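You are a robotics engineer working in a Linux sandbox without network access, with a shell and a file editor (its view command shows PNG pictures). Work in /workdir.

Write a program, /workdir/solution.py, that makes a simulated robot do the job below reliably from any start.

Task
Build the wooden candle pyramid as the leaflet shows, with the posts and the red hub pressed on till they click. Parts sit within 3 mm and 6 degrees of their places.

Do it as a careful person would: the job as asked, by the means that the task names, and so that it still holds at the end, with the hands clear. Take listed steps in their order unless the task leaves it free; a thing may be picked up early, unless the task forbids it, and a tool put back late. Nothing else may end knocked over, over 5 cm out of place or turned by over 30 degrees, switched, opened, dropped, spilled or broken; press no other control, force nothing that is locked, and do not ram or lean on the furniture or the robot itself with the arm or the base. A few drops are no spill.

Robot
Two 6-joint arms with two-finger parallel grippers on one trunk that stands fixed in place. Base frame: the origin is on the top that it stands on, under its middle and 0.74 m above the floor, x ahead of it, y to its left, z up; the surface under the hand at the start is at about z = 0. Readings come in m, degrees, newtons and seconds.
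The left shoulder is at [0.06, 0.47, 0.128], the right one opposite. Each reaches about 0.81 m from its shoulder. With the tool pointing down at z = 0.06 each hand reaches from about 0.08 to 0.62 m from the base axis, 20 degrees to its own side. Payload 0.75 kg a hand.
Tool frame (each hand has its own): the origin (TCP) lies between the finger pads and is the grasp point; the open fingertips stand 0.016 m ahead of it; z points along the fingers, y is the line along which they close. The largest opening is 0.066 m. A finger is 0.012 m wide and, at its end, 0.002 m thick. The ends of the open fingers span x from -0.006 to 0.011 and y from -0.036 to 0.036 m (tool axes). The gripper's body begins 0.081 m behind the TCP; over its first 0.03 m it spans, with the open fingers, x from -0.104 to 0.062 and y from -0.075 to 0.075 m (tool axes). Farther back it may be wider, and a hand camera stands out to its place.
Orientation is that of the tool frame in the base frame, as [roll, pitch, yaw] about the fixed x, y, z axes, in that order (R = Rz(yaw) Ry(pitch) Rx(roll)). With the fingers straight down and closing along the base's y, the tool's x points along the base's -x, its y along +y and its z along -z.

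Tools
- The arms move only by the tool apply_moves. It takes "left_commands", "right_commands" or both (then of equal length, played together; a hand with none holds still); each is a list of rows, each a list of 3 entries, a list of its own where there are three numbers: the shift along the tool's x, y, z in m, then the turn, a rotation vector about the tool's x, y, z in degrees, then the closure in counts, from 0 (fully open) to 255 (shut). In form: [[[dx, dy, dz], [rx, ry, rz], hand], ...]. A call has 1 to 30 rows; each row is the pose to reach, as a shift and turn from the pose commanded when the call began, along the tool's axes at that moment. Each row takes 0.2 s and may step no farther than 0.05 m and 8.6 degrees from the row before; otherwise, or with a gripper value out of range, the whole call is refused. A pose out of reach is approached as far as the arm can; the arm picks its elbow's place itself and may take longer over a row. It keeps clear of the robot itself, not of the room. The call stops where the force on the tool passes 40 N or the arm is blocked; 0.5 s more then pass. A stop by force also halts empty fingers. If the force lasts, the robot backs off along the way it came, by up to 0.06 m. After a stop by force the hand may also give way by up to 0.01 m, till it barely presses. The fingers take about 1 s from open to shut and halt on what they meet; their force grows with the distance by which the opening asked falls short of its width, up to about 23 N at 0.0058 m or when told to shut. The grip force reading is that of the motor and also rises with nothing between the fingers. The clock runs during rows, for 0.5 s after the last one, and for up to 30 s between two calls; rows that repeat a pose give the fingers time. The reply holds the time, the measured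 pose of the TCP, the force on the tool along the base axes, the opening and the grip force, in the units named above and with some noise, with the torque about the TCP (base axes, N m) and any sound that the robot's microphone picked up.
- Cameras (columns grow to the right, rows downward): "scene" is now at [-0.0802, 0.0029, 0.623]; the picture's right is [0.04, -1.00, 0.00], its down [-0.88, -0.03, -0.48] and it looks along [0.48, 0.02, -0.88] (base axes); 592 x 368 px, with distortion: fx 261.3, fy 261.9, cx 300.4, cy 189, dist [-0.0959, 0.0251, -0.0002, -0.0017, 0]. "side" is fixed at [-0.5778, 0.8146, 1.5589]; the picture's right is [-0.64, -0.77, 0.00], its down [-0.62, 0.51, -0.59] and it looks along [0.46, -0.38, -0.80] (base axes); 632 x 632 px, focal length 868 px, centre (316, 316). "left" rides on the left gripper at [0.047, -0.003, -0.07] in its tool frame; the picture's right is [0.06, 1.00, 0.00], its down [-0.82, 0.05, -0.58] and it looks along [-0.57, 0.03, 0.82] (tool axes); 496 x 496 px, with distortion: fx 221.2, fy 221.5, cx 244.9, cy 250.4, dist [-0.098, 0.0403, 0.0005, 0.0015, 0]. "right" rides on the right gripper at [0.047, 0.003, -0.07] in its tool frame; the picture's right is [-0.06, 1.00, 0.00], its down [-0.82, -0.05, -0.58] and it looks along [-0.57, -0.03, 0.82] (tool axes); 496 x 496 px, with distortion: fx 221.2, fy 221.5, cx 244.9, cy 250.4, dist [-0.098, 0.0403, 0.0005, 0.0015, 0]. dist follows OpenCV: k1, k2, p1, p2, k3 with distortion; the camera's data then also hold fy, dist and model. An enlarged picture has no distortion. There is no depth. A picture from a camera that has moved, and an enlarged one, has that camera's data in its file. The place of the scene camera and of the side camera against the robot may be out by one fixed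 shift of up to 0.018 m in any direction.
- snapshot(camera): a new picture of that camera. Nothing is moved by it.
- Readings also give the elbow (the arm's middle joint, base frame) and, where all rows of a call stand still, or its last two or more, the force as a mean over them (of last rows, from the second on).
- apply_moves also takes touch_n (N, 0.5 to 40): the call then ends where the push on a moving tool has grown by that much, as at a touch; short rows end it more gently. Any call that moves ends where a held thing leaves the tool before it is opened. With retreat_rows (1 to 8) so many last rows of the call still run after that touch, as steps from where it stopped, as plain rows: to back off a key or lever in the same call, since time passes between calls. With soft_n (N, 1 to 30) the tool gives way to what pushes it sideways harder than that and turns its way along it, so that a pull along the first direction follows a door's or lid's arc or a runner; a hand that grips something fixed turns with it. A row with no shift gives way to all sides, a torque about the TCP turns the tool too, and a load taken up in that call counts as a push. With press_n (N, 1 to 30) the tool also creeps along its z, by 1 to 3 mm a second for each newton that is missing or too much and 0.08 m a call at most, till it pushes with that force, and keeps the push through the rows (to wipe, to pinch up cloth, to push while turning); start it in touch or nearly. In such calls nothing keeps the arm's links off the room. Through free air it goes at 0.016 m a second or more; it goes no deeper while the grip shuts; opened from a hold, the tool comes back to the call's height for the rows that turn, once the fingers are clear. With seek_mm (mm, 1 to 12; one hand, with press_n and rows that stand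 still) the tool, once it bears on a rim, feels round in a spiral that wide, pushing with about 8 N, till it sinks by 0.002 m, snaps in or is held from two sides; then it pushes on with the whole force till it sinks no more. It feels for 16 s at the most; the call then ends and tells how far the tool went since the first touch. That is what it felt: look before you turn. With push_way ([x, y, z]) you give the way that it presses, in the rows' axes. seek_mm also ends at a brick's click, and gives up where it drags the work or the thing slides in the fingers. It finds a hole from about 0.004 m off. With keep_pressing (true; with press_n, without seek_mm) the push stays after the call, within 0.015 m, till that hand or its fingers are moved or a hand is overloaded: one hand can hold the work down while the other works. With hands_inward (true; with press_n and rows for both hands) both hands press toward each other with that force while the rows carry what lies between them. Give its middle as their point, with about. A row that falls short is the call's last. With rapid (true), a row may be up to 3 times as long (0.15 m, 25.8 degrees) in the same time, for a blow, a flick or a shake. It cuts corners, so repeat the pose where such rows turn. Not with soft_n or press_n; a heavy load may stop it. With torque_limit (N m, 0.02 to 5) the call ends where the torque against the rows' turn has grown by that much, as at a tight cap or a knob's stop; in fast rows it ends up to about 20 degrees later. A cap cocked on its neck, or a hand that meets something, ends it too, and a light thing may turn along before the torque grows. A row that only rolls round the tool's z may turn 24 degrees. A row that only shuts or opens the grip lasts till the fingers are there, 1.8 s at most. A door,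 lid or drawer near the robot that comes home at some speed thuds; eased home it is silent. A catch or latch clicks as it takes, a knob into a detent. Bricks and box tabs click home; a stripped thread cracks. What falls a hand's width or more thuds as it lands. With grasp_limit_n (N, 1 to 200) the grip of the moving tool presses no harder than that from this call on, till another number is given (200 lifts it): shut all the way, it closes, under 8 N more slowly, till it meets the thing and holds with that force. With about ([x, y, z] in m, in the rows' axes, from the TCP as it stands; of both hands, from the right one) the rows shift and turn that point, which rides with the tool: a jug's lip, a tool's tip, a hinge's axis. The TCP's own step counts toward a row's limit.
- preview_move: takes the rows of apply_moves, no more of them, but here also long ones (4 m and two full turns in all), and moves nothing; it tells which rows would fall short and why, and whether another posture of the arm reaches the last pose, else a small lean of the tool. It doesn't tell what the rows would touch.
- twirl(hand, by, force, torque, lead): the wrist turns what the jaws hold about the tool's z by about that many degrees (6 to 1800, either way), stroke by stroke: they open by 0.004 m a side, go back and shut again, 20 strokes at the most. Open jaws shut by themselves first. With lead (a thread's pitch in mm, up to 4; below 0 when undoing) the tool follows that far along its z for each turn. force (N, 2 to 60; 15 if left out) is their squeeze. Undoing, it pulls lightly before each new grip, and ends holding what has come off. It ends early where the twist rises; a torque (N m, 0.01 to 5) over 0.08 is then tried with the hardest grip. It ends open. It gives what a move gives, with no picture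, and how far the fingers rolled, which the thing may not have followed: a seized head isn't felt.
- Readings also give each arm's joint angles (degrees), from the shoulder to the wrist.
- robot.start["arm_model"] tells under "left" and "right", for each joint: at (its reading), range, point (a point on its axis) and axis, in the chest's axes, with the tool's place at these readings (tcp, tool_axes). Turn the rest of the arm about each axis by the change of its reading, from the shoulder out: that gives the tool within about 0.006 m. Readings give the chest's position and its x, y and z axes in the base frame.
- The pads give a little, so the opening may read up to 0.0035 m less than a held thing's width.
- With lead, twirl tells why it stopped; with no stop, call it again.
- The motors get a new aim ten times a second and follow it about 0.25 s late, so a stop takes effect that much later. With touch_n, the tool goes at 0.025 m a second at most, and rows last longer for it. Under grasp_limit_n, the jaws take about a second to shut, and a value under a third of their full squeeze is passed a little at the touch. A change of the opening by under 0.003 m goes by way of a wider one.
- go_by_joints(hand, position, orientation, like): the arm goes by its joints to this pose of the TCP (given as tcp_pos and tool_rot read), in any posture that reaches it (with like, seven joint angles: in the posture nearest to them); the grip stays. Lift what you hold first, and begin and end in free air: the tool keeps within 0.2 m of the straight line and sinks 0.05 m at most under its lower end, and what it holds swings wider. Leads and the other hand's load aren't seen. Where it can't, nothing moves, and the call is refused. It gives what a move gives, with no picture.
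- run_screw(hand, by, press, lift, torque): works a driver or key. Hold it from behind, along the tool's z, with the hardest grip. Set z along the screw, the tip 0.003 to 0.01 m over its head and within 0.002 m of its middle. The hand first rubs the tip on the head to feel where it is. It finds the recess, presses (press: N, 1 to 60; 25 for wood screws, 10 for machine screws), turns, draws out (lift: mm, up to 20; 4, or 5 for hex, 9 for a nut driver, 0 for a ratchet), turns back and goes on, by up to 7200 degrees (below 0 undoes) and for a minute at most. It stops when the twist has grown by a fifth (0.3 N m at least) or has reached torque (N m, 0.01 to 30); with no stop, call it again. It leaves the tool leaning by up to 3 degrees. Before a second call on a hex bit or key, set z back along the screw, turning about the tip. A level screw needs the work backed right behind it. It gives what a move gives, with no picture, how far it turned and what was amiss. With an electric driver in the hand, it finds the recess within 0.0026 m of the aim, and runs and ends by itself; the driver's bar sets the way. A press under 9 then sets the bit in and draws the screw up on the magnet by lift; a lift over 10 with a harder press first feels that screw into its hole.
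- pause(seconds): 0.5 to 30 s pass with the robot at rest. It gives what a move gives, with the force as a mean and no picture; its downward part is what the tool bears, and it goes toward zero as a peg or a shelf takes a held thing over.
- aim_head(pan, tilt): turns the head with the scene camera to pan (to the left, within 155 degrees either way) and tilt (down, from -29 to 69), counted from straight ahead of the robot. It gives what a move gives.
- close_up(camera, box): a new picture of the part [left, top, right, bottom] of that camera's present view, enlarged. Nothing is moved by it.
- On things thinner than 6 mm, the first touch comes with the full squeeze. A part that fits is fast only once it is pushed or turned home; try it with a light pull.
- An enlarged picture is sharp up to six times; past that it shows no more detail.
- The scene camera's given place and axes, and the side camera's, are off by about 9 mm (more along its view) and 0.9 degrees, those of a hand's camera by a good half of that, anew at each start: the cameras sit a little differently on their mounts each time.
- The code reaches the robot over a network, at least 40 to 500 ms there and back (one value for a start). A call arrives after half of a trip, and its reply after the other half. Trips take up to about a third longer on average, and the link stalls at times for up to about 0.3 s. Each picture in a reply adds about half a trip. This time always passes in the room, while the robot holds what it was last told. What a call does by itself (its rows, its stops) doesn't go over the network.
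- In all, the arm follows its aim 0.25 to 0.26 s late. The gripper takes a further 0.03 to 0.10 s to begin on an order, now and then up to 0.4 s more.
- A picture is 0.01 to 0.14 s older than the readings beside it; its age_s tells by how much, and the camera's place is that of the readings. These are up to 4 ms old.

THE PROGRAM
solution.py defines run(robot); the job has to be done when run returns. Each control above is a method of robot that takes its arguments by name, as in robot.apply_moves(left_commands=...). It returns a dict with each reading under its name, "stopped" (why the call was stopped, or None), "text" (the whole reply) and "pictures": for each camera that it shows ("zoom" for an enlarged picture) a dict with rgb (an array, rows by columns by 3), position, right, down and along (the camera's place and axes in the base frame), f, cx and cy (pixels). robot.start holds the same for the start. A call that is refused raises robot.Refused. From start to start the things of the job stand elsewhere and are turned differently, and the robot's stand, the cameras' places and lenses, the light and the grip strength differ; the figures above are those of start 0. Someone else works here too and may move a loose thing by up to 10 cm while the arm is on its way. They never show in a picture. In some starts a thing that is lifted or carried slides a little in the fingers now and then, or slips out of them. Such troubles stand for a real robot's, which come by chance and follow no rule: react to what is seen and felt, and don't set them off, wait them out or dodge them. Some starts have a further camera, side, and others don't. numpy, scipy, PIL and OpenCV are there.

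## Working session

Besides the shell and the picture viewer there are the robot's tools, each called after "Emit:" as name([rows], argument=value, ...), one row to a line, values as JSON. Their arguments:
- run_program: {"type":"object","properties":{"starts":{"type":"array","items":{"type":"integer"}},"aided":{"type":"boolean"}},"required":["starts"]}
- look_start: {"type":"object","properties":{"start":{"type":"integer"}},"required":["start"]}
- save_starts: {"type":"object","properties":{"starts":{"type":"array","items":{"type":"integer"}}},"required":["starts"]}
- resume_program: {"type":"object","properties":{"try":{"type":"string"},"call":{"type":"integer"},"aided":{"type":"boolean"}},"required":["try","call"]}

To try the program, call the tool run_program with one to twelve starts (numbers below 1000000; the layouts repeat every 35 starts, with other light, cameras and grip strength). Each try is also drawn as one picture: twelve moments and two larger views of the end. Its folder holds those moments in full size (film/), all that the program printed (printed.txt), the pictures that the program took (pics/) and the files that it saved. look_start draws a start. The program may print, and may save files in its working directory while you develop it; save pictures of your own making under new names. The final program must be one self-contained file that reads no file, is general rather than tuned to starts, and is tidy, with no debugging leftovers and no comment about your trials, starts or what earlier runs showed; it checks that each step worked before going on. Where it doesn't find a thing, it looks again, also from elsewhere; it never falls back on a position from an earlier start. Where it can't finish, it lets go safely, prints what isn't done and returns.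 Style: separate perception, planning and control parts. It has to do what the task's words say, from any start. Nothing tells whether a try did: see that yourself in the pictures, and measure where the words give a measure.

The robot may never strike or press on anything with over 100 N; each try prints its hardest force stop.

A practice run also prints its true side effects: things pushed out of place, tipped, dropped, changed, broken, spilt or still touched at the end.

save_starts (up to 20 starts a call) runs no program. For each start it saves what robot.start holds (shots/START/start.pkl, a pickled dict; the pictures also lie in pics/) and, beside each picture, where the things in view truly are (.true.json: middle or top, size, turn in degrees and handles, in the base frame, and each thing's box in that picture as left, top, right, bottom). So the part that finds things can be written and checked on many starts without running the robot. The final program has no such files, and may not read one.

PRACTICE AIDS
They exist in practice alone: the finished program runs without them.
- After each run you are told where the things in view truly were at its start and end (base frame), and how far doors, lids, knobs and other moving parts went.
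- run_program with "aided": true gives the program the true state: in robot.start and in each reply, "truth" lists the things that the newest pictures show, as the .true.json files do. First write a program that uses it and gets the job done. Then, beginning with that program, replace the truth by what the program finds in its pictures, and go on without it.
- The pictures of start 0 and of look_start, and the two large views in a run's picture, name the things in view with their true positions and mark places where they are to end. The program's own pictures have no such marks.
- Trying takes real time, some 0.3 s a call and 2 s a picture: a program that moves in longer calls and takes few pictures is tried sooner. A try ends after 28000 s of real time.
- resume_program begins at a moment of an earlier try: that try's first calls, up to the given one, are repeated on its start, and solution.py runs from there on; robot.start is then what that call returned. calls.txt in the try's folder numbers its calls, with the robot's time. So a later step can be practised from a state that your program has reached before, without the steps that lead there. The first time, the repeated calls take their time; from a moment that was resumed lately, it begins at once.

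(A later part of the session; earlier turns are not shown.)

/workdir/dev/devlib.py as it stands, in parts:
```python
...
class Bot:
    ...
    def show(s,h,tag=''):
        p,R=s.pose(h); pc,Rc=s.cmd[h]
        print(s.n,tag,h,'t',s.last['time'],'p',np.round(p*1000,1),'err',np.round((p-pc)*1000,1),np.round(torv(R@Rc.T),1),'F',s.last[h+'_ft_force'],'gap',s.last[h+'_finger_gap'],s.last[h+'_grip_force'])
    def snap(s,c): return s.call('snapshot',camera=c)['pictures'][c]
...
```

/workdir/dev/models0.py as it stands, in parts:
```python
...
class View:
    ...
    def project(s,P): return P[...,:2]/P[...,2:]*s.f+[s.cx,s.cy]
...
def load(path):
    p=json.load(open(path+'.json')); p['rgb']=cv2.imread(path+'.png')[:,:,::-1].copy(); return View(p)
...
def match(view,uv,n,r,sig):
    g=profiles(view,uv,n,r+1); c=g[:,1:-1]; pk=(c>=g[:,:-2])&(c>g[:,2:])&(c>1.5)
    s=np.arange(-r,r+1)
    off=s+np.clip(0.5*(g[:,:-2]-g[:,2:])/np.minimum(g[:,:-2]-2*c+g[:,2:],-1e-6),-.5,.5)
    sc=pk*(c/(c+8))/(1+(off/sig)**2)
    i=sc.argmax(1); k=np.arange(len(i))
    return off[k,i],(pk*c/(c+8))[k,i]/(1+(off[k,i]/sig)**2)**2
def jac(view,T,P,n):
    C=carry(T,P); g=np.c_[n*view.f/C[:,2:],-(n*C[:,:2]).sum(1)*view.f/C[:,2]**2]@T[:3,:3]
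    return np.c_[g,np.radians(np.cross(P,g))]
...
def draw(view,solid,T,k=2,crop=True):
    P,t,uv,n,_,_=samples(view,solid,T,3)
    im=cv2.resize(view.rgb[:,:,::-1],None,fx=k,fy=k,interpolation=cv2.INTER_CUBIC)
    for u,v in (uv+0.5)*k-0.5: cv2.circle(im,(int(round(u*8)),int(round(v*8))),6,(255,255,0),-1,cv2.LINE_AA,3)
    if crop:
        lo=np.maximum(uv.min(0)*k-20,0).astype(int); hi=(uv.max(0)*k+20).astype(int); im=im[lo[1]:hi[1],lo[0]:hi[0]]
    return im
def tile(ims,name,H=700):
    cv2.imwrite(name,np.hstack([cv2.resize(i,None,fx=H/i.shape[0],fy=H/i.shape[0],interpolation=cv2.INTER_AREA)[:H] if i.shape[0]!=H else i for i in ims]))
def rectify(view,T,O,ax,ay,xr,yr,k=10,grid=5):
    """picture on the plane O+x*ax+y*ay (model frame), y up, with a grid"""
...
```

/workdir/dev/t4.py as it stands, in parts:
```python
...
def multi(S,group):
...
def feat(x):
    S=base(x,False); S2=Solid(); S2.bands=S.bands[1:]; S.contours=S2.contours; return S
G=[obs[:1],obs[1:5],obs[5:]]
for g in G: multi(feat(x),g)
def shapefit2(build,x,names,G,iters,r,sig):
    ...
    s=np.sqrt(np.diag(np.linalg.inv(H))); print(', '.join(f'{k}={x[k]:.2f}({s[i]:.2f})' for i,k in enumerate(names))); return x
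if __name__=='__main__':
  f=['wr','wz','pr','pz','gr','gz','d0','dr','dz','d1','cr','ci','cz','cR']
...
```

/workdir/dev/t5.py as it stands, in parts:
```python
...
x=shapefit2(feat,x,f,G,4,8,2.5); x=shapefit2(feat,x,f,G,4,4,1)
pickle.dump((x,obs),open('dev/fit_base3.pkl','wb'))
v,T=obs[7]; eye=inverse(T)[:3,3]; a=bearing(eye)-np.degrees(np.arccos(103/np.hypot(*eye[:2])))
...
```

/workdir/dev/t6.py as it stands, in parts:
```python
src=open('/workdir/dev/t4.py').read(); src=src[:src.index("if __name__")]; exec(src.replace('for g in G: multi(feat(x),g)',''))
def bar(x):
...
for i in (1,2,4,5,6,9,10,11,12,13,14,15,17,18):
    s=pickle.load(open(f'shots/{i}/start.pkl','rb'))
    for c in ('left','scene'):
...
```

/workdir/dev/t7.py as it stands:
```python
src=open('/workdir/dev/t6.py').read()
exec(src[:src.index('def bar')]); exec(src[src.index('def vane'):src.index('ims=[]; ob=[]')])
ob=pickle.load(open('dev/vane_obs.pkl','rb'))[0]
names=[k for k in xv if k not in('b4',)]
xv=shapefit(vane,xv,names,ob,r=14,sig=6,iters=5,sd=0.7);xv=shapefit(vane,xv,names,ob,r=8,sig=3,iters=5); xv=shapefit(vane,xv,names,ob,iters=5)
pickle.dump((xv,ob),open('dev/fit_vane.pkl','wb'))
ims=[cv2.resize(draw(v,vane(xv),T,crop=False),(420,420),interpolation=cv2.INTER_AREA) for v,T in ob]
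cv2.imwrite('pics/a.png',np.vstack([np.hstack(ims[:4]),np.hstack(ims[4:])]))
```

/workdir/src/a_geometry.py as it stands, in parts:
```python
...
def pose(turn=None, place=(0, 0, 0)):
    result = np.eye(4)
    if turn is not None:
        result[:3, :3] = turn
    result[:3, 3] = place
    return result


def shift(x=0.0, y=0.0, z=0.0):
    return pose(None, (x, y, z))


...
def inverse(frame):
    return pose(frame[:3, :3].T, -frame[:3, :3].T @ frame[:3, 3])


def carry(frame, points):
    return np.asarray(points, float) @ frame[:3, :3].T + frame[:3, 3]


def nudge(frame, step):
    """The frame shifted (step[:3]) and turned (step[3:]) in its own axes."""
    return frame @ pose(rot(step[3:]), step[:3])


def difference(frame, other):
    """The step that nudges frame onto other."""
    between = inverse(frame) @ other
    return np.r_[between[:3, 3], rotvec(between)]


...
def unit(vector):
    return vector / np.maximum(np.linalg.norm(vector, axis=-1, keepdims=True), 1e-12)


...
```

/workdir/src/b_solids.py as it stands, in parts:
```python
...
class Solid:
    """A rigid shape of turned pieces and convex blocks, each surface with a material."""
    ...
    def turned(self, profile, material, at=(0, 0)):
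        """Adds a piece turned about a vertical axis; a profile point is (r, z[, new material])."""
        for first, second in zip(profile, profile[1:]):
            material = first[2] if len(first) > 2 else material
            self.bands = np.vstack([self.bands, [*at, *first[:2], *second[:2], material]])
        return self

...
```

View /workdir/pics/a.png

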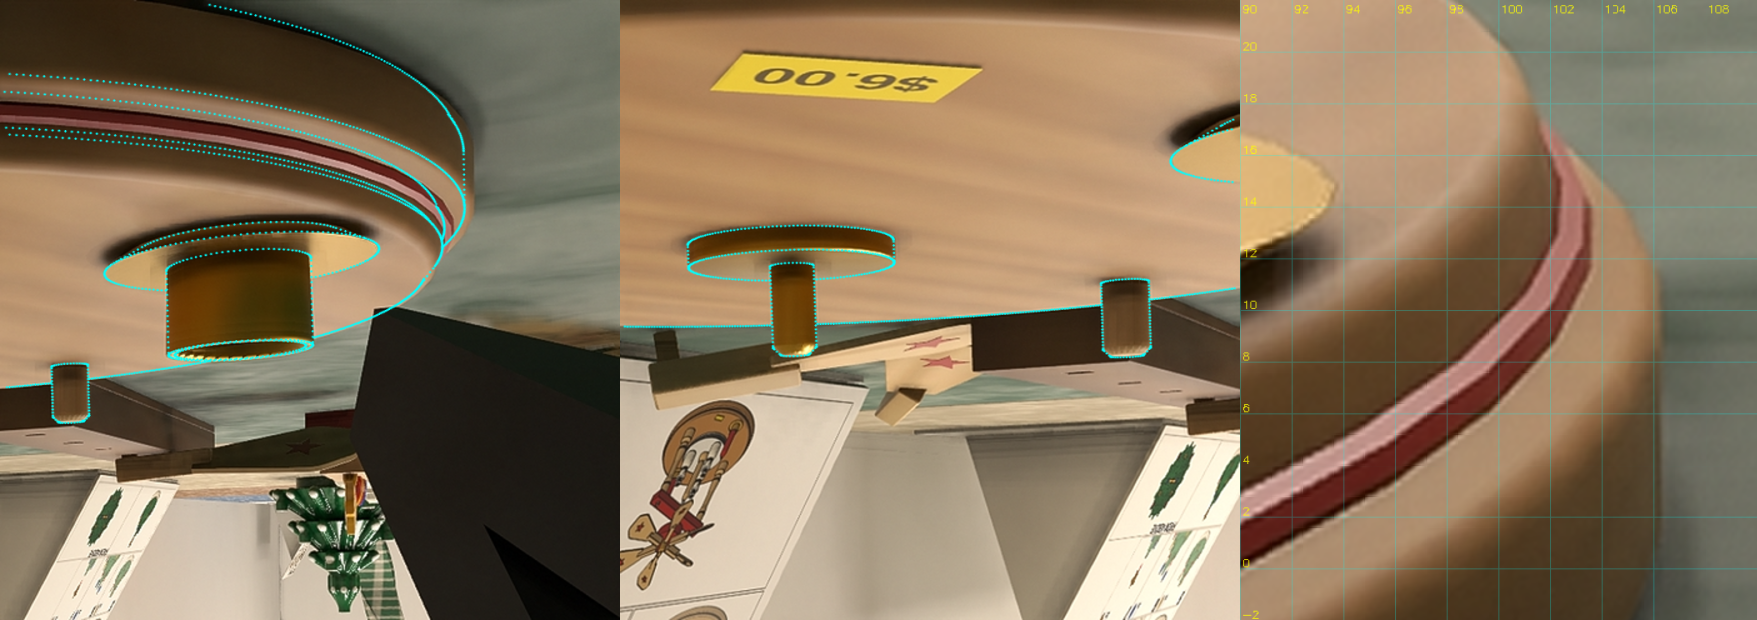

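```bash
cd /workdir; rm -f pics/a.png; export OMP_NUM_THREADS=1; sed -i '1,2c s6=open("/workdir/dev/t6.py").read()\nexec(s6[:s6.index("def bar")]); exec(s6[s6.index("def vane"):s6.index("ims=[]; ob=[]")])' dev/t7.py; python3 dev/t7.py | tail -1
```

```text
s0=-5.88(0.08), s1=36.08(0.10), sw=4.40(0.02), sh=10.39(0.05), pl=3.23(0.04), pw=2.35(0.15), pz=12.10(0.12), by=0.05(0.04), bz=5.03(0.05), tw=28.36(0.26), b0=28.28(0.08), w0=9.06(0.03), b1=78.07(0.18), w1=20.57(0.05), b2=83.14(0.17), w2=19.86(0.08), b3=95.25(0.11), w3=13.13(0.08), w4=9.79(0.15), th=1.17(0.01), st=74.74(0.04), si=3.87(0.03), so=9.32(0.07)
```

View /workdir/pics/a.png

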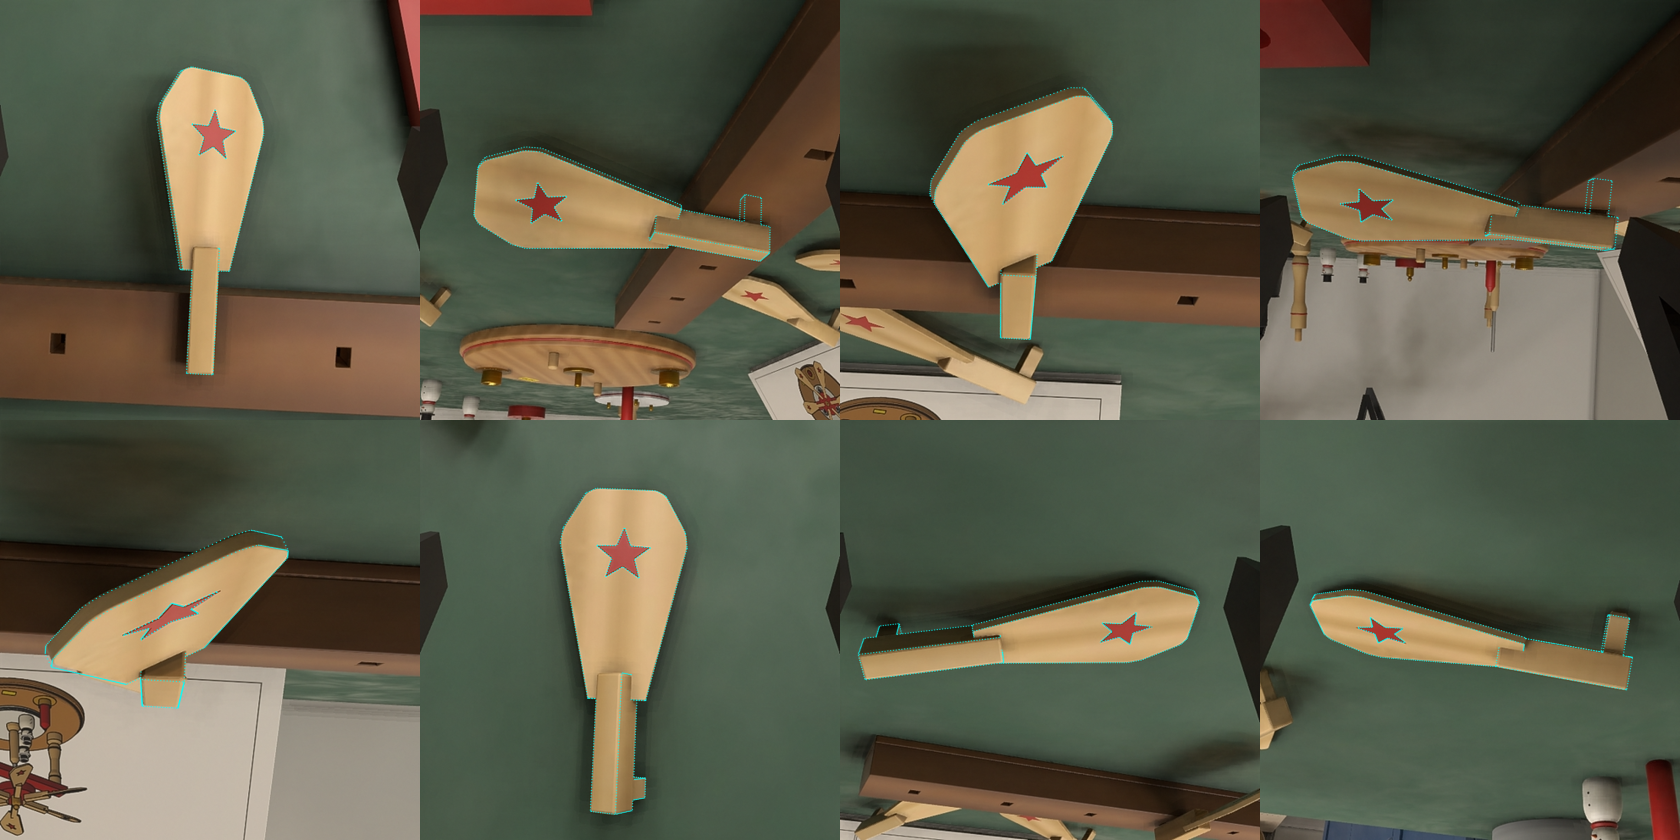

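```bash
cd /workdir; rm -f pics/a.png
python3 -c "
import pickle,cv2,numpy as np
K=pickle.load(open('runs/007_start0/keep.pkl','rb'))
g=lambda n:(255*(K[n]['rgb'][:,:,::-1]/255)**0.55).astype(np.uint8)
cv2.imwrite('pics/a.png',np.vstack([np.hstack([g(f'{p}_left_{c}') for c in (0,160,215)]) for p in ('f','fz')]))
for n in ('f_left_0','fz_left_0'): print({k:v for k,v in K[n].items() if k in('f','cx','cy')})"
```

```text
{'f': 208.3, 'cx': 246.3, 'cy': 250.6}
{'f': 477.9, 'cx': 248.5, 'cy': 249.1}
```

View /workdir/pics/a.png

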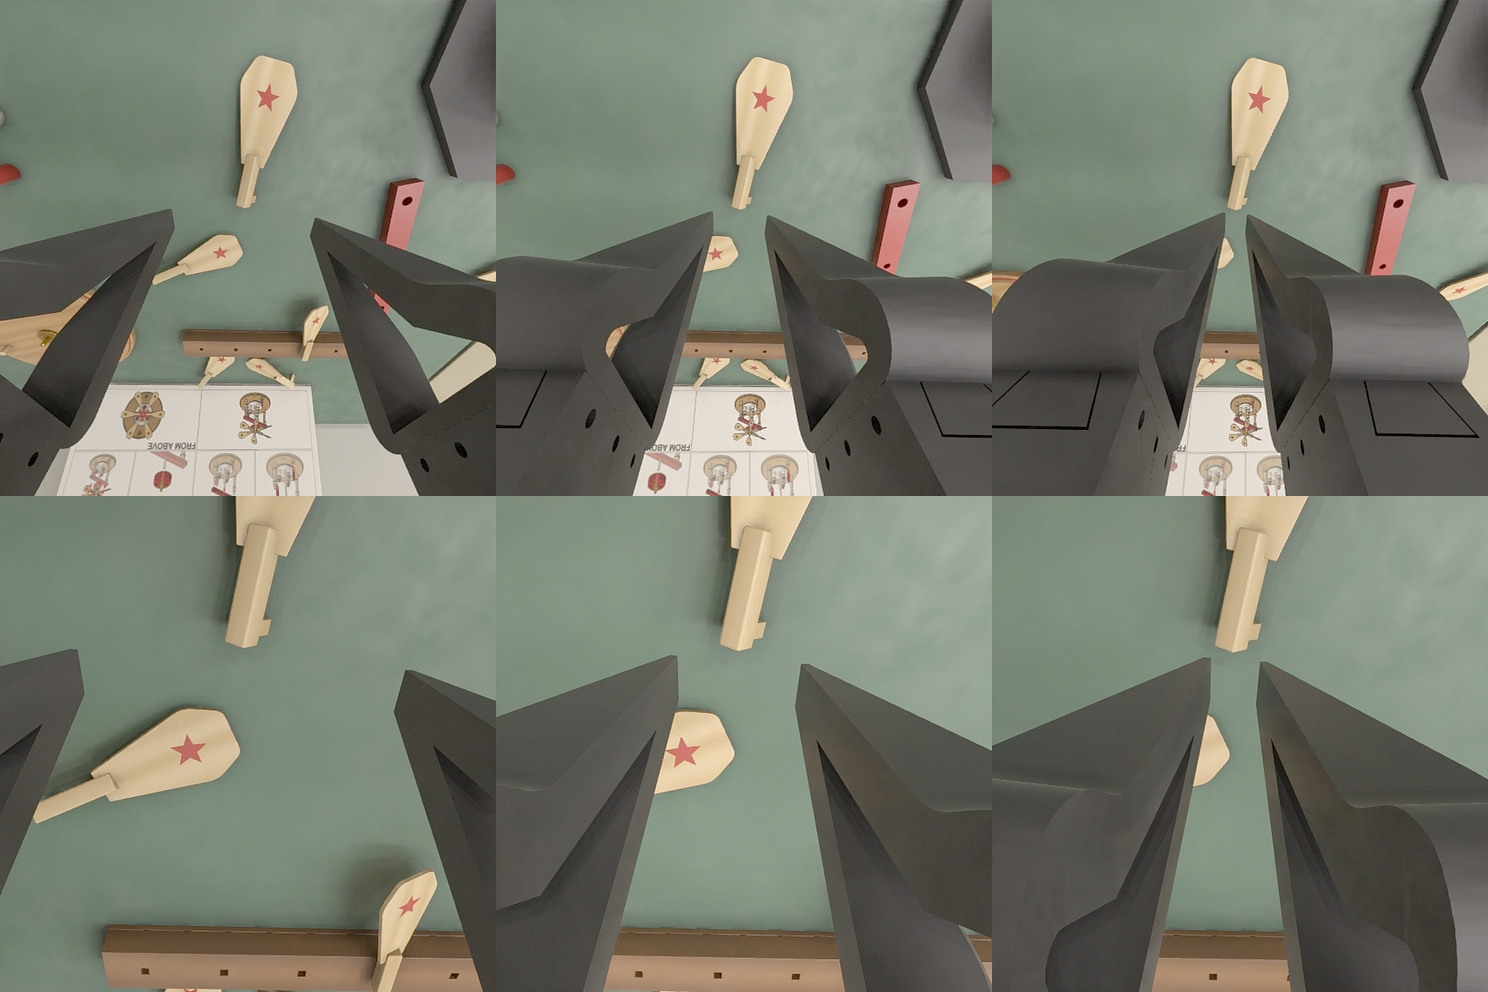

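```bash
cd /workdir; rm -f pics/a.png; export OMP_NUM_THREADS=1; cat > dev/t8.py <<'EOF'
exec(open('/workdir/dev/models0.py').read())
from scipy.optimize import least_squares
K=pickle.load(open('runs/007_start0/keep.pkl','rb'))
# manual points, left hand zoomed views (left finger in picture = -y): tip near inner corner A, tip far inner corner B
def tool_cam(k):
    v=View(k); T=pose(k['tcp'][1],k['tcp'][0]*1000); return v,inverse(v.T)@T
for h in('left','right'):
    v,T=tool_cam(K[f'f_{h}_0']); print(h,inverse(T).round(3))
def tri(obs):
    def res(p): return np.concatenate([v.project(carry(T,[p[0],s*(p[1]+g/2),p[2]])+[p[3],0,0])-q for (v,T),g,s,q in obs])
    r=least_squares(res,[0,0,16,0]); return r.x.round(1),np.abs(r.fun).max().round(1)
z=[tool_cam(K[f'fz_left_{c}']) for c in (0,160,215)]; f=[tool_cam(K[f'f_left_{c}']) for c in (0,160,215)]; G=[65.9,24.9,10.2]
def pts(vs,L,R): return [(v,g,-1,q) for v,g,q in zip(vs,G,L) if q]+[(v,g,1,q) for v,g,q in zip(vs,G,R) if q]
print('A',tri(pts(z,[(78,154),(181,161),(218,162)],[(406,175),(306,168),(269,166)])))
print('B',tri(pts(z,[(84,198),(182,203),(218,206)],[(394,215),(299,211),(264,208)])))
print('apex',tri(pts(z,[(43,227),(162,233),(204,236)],[(434,249),(320,242),(279,239)])))
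print('low',tri(pts(f,[(66,426),(157,428),(188,428)],[(390,437),(310,434),(281,432)])))
print('knee',tri(pts(z,[None,None,(130,299)],[None,(437,315),(360,311)])))
EOF
python3 dev/t8.py
```

```text
left [[ 6.0000e-02 -8.1700e-01 -5.7300e-01  4.7157e+01]
 [ 9.9800e-01  4.9000e-02  3.5000e-02 -3.5800e+00]
 [-0.0000e+00 -5.7400e-01  8.1900e-01 -7.0302e+01]
 [ 0.0000e+00  0.0000e+00  0.0000e+00  1.0000e+00]]
right [[-6.0000e-02 -8.1700e-01 -5.7300e-01  4.6539e+01]
 [ 9.9800e-01 -4.8000e-02 -3.5000e-02  2.5610e+00]
 [ 1.0000e-03 -5.7400e-01  8.1900e-01 -6.9585e+01]
 [ 0.0000e+00  0.0000e+00  0.0000e+00  1.0000e+00]]
A (array([ 6. ,  0.1, 18.2, -1.8]), np.float64(1.5))
B (array([-3.4, -0.1, 17.5, -1.9]), np.float64(1.9))
apex (array([ 0.5,  1.5, -0.2, -1.8]), np.float64(1.7))
low (array([-17.4,   6.1, -54.2,  -2.5]), np.float64(2.6))
knee (array([ 15.6,   6.3, -35. ,  -1.4]), np.float64(1.5))
```

```bash
cd /workdir; rm -f pics/a.png; export OMP_NUM_THREADS=1; cat > dev/t8.py <<'EOF'
exec(open('/workdir/dev/models0.py').read())
from scipy.optimize import least_squares
K=pickle.load(open('runs/007_start0/keep.pkl','rb'))
def mount(h):
    s=1 if h=='left' else -1
    return pose(np.c_[[.06*s,.998,0],[-.817,.0487*s,-.574],[-.573,.035*s,.819]],(47,-3*s,-70))
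def ortho(T):
    u,_,vt=np.linalg.svd(T[:3,:3]); return pose(u@vt,T[:3,3])
x=dict(xa=5,xb=-4.5,yt=0.7,xi=-13,yi=4,xo=15,yo=22,xk=14,yk=4)
def segs(x,g):
    out=[]
    for s in(-1,1):
        f=lambda p:np.array([p[0],s*(p[1]+g/2),p[2]])
        A,A2,B=f((x['xa'],0,16)),f((x['xa'],x['yt'],16)),f((x['xb'],0,16))
        C=f((x['xi'],x['yi'],-30)); D=f((x['xo'],x['yo'],-30))
        out+=[(A,B,8),(B,C,30),(A2,A2+(D-A2)*.55,22)]
    return out
def pts(x,g):
    S=segs(x,g); P=np.vstack([a+np.outer((np.arange(n)+1)/(n+1),b-a) for a,b,n in S]); t=np.vstack([np.tile(unit(b-a),(n,1)) for a,b,n in S]); return P,t
obs=[]
for h in('left','right'):
    for c in(0,80,160,215):
        k=K[f'fz_{h}_{c}']; obs.append((h,View(k),k['gap']*1000))
T={h:inverse(ortho(mount(h))) for h in('left','right')}; T0=dict(T)
T['left']=pose(None,(-1.8,0,0))@T['left']@shift(1,0,2)
names=['xb','yt','xi','yi','xo','yo']
def step(obs,T,x,names,r,sig,T0):
    hs=list(T); m=len(names); H=np.zeros((m+6*len(hs),)*2); g=np.zeros(len(H)); q=[]
    for h,v,gap in obs:
        P,t=pts(x,gap); uv=v.project(carry(T[h],P)); tt=unit(v.project(carry(T[h],P+t*.1))-uv); n=np.c_[-tt[:,1],tt[:,0]]
        e,w=match(v,uv,n,r,sig); w*=((uv>3)&(uv<492)).all(1); Jp=jac(v,T[h],P,n); J=np.zeros((len(P),len(H))); j=m+6*hs.index(h); J[:,j:j+6]=Jp
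        for i,k in enumerate(names): J[:,i]=(Jp[:,:3]*(pts({**x,k:x[k]+.1},gap)[0]-P)).sum(1)/.1
        H+=J.T@(J*w[:,None]); g+=J.T@(w*e); q.append(np.median(np.abs(e)))
    W=np.diag([1/16]*3+[10]*3)
    for i,h in enumerate(hs):
        j=m+6*i; H[j:j+6,j:j+6]+=W; g[j:j+6]+=W@difference(T[h],T0[h])
    H[:m,:m]+=np.eye(m)*.05; d=np.linalg.solve(H,g)
    for i,k in enumerate(names): x[k]+=d[i]
    for i,h in enumerate(hs): T[h]=nudge(T[h],d[m+6*i:m+6*i+6])
    return np.round(q,2)
for r,sig in [(30,15)]*4+[(15,6)]*4+[(6,2)]*4+[(4,1)]*4: q=step(obs,T,x,names,r,sig,T0)
print(q,{k:round(v,2) for k,v in x.items()},[difference(T0[h],T[h]).round(2) for h in T])
ims=[]
for h,v,gap in obs[::2]:
    im=v.rgb[:,:,::-1].copy()
    for u in v.project(carry(T[h],pts(x,gap)[0])): cv2.circle(im,tuple(np.round(u).astype(int)),1,(255,255,0),-1)
    ims.append(im[100:])
tile(ims,'pics/a.png',330)
D=[]
for i in range(20):
    s=pickle.load(open(f'shots/{i}/start.pkl','rb'))
    for h in('left','right'):
        v=View(s['pictures'][h]); Tt={h:T0[h]}; P,t=pts(x,66); uv=v.project(carry(T0[h],P)); tt=unit(v.project(carry(T0[h],P+t*.1))-uv); n=np.c_[-tt[:,1],tt[:,0]]
        for r,sig in [(20,10)]*4+[(10,4)]*3+[(4,1)]*4: q=step([(h,v,s[h+'_finger_gap']*1000)],Tt,x,[],r,sig,{h:T0[h]})
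        D.append(np.r_[difference(T0[h],Tt[h]),q])
D=np.array(D); ok=D[:,6]<.5; print(ok.sum(),'mean',D[ok].mean(0).round(2),'sd',D[ok].std(0).round(2),'max',np.abs(D[ok]).max(0).round(1))
EOF
python3 dev/t8.py
```

```text
[0.22 0.15 0.1  0.86 0.21 0.11 0.11 0.27] {'xa': 5, 'xb': np.float64(-5.08), 'yt': np.float64(1.67), 'xi': np.float64(-21.63), 'yi': np.float64(4.63), 'xo': np.float64(13.96), 'yo': np.float64(22.36), 'xk': 14, 'yk': 4} [array([ 1.01, -1.51,  2.53,  0.14, -0.18,  0.41]), array([ 7.2 ,  1.32, -7.39, -0.22,  0.2 , -0.28])]
30 mean [ 1.9   0.46  1.01  0.01  0.03 -0.    0.11] sd [3.45 4.01 7.7  0.16 0.11 0.23 0.09] max [ 8.2  8.  29.1  0.3  0.2  0.7  0.4]
```

View /workdir/pics/a.png

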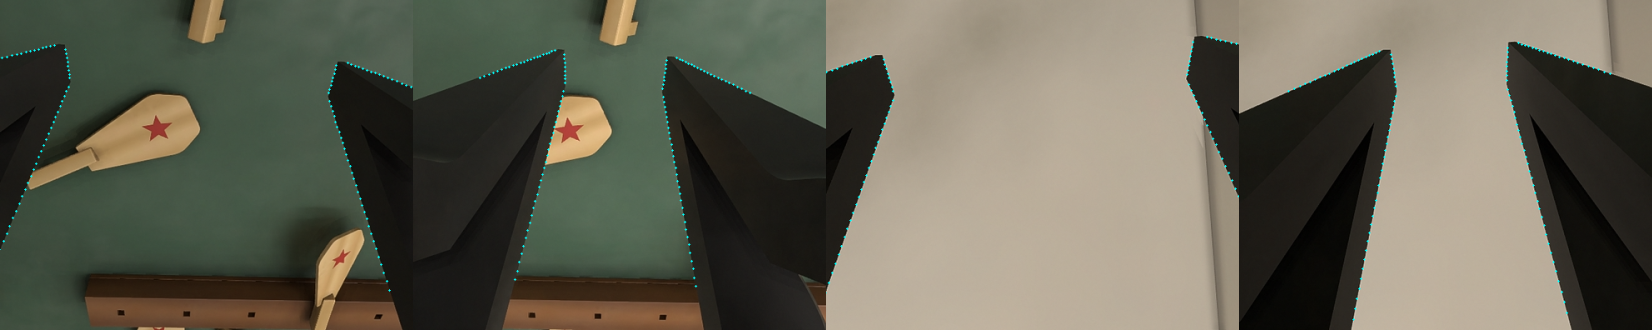

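```bash
cd /workdir; rm -f pics/a.png; export OMP_NUM_THREADS=1; cat > dev/t9.py <<'EOF'
exec(open('/workdir/dev/models0.py').read())
def feats(rgb):
    c=np.log(rgb.astype(np.float32)+6); return c[...,0]-c[...,1],c[...,2]-c[...,1],c[...,1]
ims=[];rows=[]
for i in range(20):
    s=pickle.load(open(f'shots/{i}/start.pkl','rb'))
    for c in ('scene','left','right'):
        rgb=s['pictures'][c]['rgb']; rgb=rgb[:215] if c!='scene' else rgb[60:,100:500]
        u,v,l=feats(rgb); m=(u<-0.12)&(v<0.05); tu,tv,tl=np.median(u[m]),np.median(v[m]),np.median(l[m]); rows.append((tu,tv,tl,m.mean()))
        if c=='scene' and i<18:
            im=np.full((260,260,3),255,np.uint8); x=np.clip((u-tu+0.4)*110,0,259).astype(int); y=np.clip((v-tv+1.7)*110,0,259).astype(int)
            g=cv2.Laplacian(l,-1); ok=np.abs(g)<0.25
            im[y[ok],x[ok]]=rgb[ok][:,::-1]
            for k in (0,0.5,1,1.5): cv2.line(im,(int((k+.4)*110),250),(int((k+.4)*110),259),(0,0,0)); cv2.line(im,(0,int((1.7-k)*110)),(8,int((1.7-k)*110)),(0,0,0))
            cv2.putText(im,str(i),(200,20),0,.5,(0,0,0)); ims.append(im[60:])
rows=np.array(rows); print(rows.mean(0),rows.std(0),rows.min(0),rows.max(0))
cv2.imwrite('pics/a.png',np.vstack([np.hstack(ims[i:i+6]) for i in (0,6,12)]))
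EOF
python3 dev/t9.py
```

```text
[-0.17663791 -0.19779297  4.56161191  0.57514772] [0.0202077  0.02642437 0.10932718 0.11694643] [-0.23483944 -0.28185129  4.3307333   0.00873377] [-0.12374163 -0.13858604  4.79579067  0.76590398]
```

View /workdir/pics/a.png

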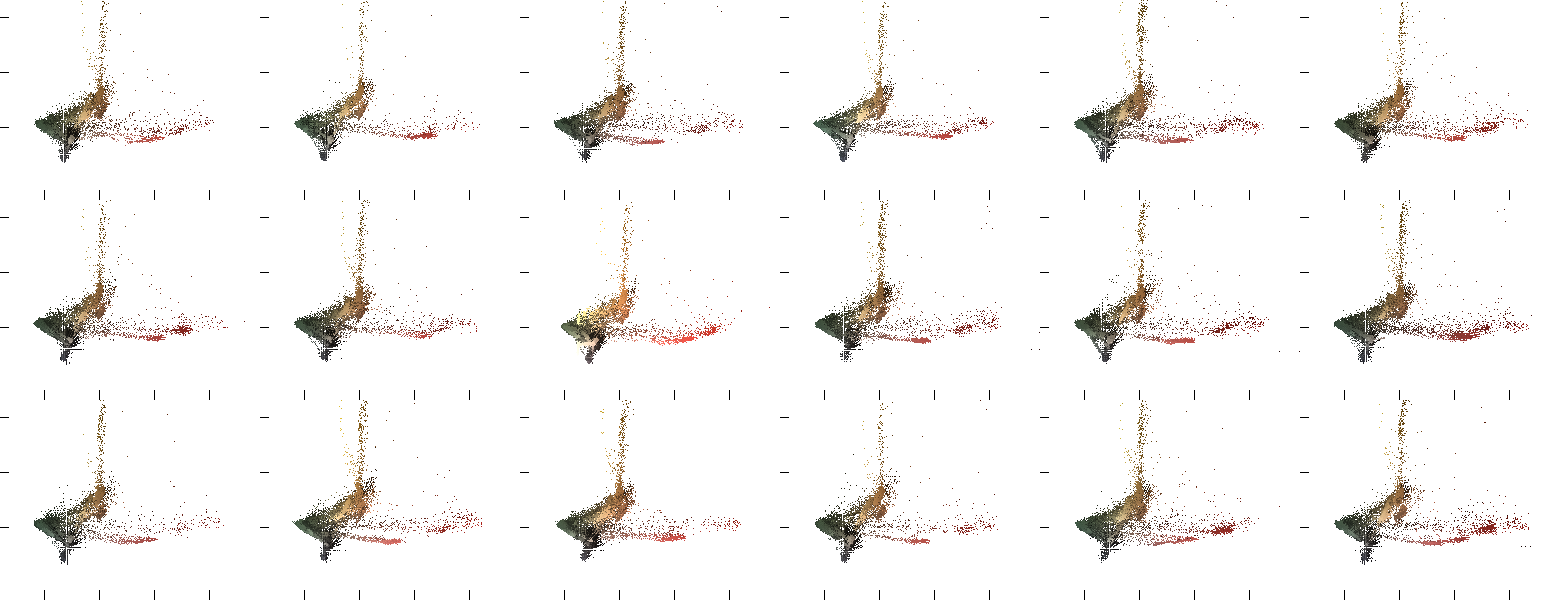

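```bash
cd /workdir; rm -f pics/a.png; export OMP_NUM_THREADS=1; cat > dev/t10.py <<'EOF'
src=open('/workdir/dev/t4.py').read(); src=src[:src.index("if __name__")]; exec(src.replace('for g in G: multi(feat(x),g)',''))
x,obs=pickle.load(open('dev/fit_base3.pkl','rb')); G=[obs[:1],obs[1:5],obs[5:]]
k=74/75
for o in obs: o[1]=pose(o[1][:3,:3],carry(o[1],(0,0,18))*k)@shift(0,0,-16)
def base(x):
    x=P(x); S=Solid()
    S.turned([(x.r0,0),(x.R,x.z1),(x.R,x.z2),(x.r2,x.z3),(x.r3,x.z3,RED),(x.r4,x.zm),(x.r5,x.z4,WOOD),(x.r5,x.z6),(x.r7,16),(x.wr,16,BRASS),(x.wr,x.wz),(x.pr,x.wz),(x.pr,x.pz-1),(x.pr-1,x.pz),(0,x.pz)],WOOD)
    for s in (-1,1):
        S.turned([(x.gr,16),(x.gr,x.gz-1.2),(x.gr-1.2,x.gz),(0,x.gz)],WOOD,(s*74,0))
        S.turned([(x.d0,16),(x.dr,x.dz),(x.cr,x.d1),(x.cr,x.cz),(x.ci,x.cz),(x.ci,18),(0,18)],BRASS,(0,s*x.cR))
    return S
x=dict(r0=103.5,R=105,z1=1.5,z2=8,r2=103.5,z3=10,r3=101.2,r4=102.2,zm=11,r5=100.6,z4=12,z6=14.3,r7=98.7,wr=13.8,wz=19,pr=2.95,pz=31,gr=3.95,gz=28.2,d0=12.8,dr=16.8,dz=18.1,d1=18.2,cr=8.9,ci=8.1,cz=29.2,cR=82.1)
x=shapefit2(base,x,list(x),G,4,5,2); x=shapefit2(base,x,list(x),G,5,3,1)
v,T=obs[0]
tile([draw(v,base(x),T,crop=False,k=1.5) for v,T in (obs[7],obs[3])]+[rectify(v,T,[0,0,16],X,Y,(20,70),(-80,-30),k=12,grid=5)],'pics/a.png',520)
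EOF
python3 dev/t10.py | tail -1
```

```text
r0=102.80(0.09), R=104.75(0.04), z1=1.30(0.04), z2=8.37(0.11), r2=103.47(0.08), z3=10.44(0.06), r3=101.58(0.12), r4=102.14(0.04), zm=10.97(0.02), r5=100.63(0.04), z4=12.08(0.02), z6=12.10(0.02), r7=99.42(0.04), wr=13.74(0.02), wz=19.04(0.02), pr=2.92(0.02), pz=30.91(0.05), gr=3.94(0.02), gz=28.24(0.04), d0=13.25(0.08), dr=16.81(0.02), dz=18.15(0.02), d1=18.29(0.03), cr=8.90(0.02), ci=8.11(0.02), cz=29.18(0.02), cR=81.85(0.04)
```

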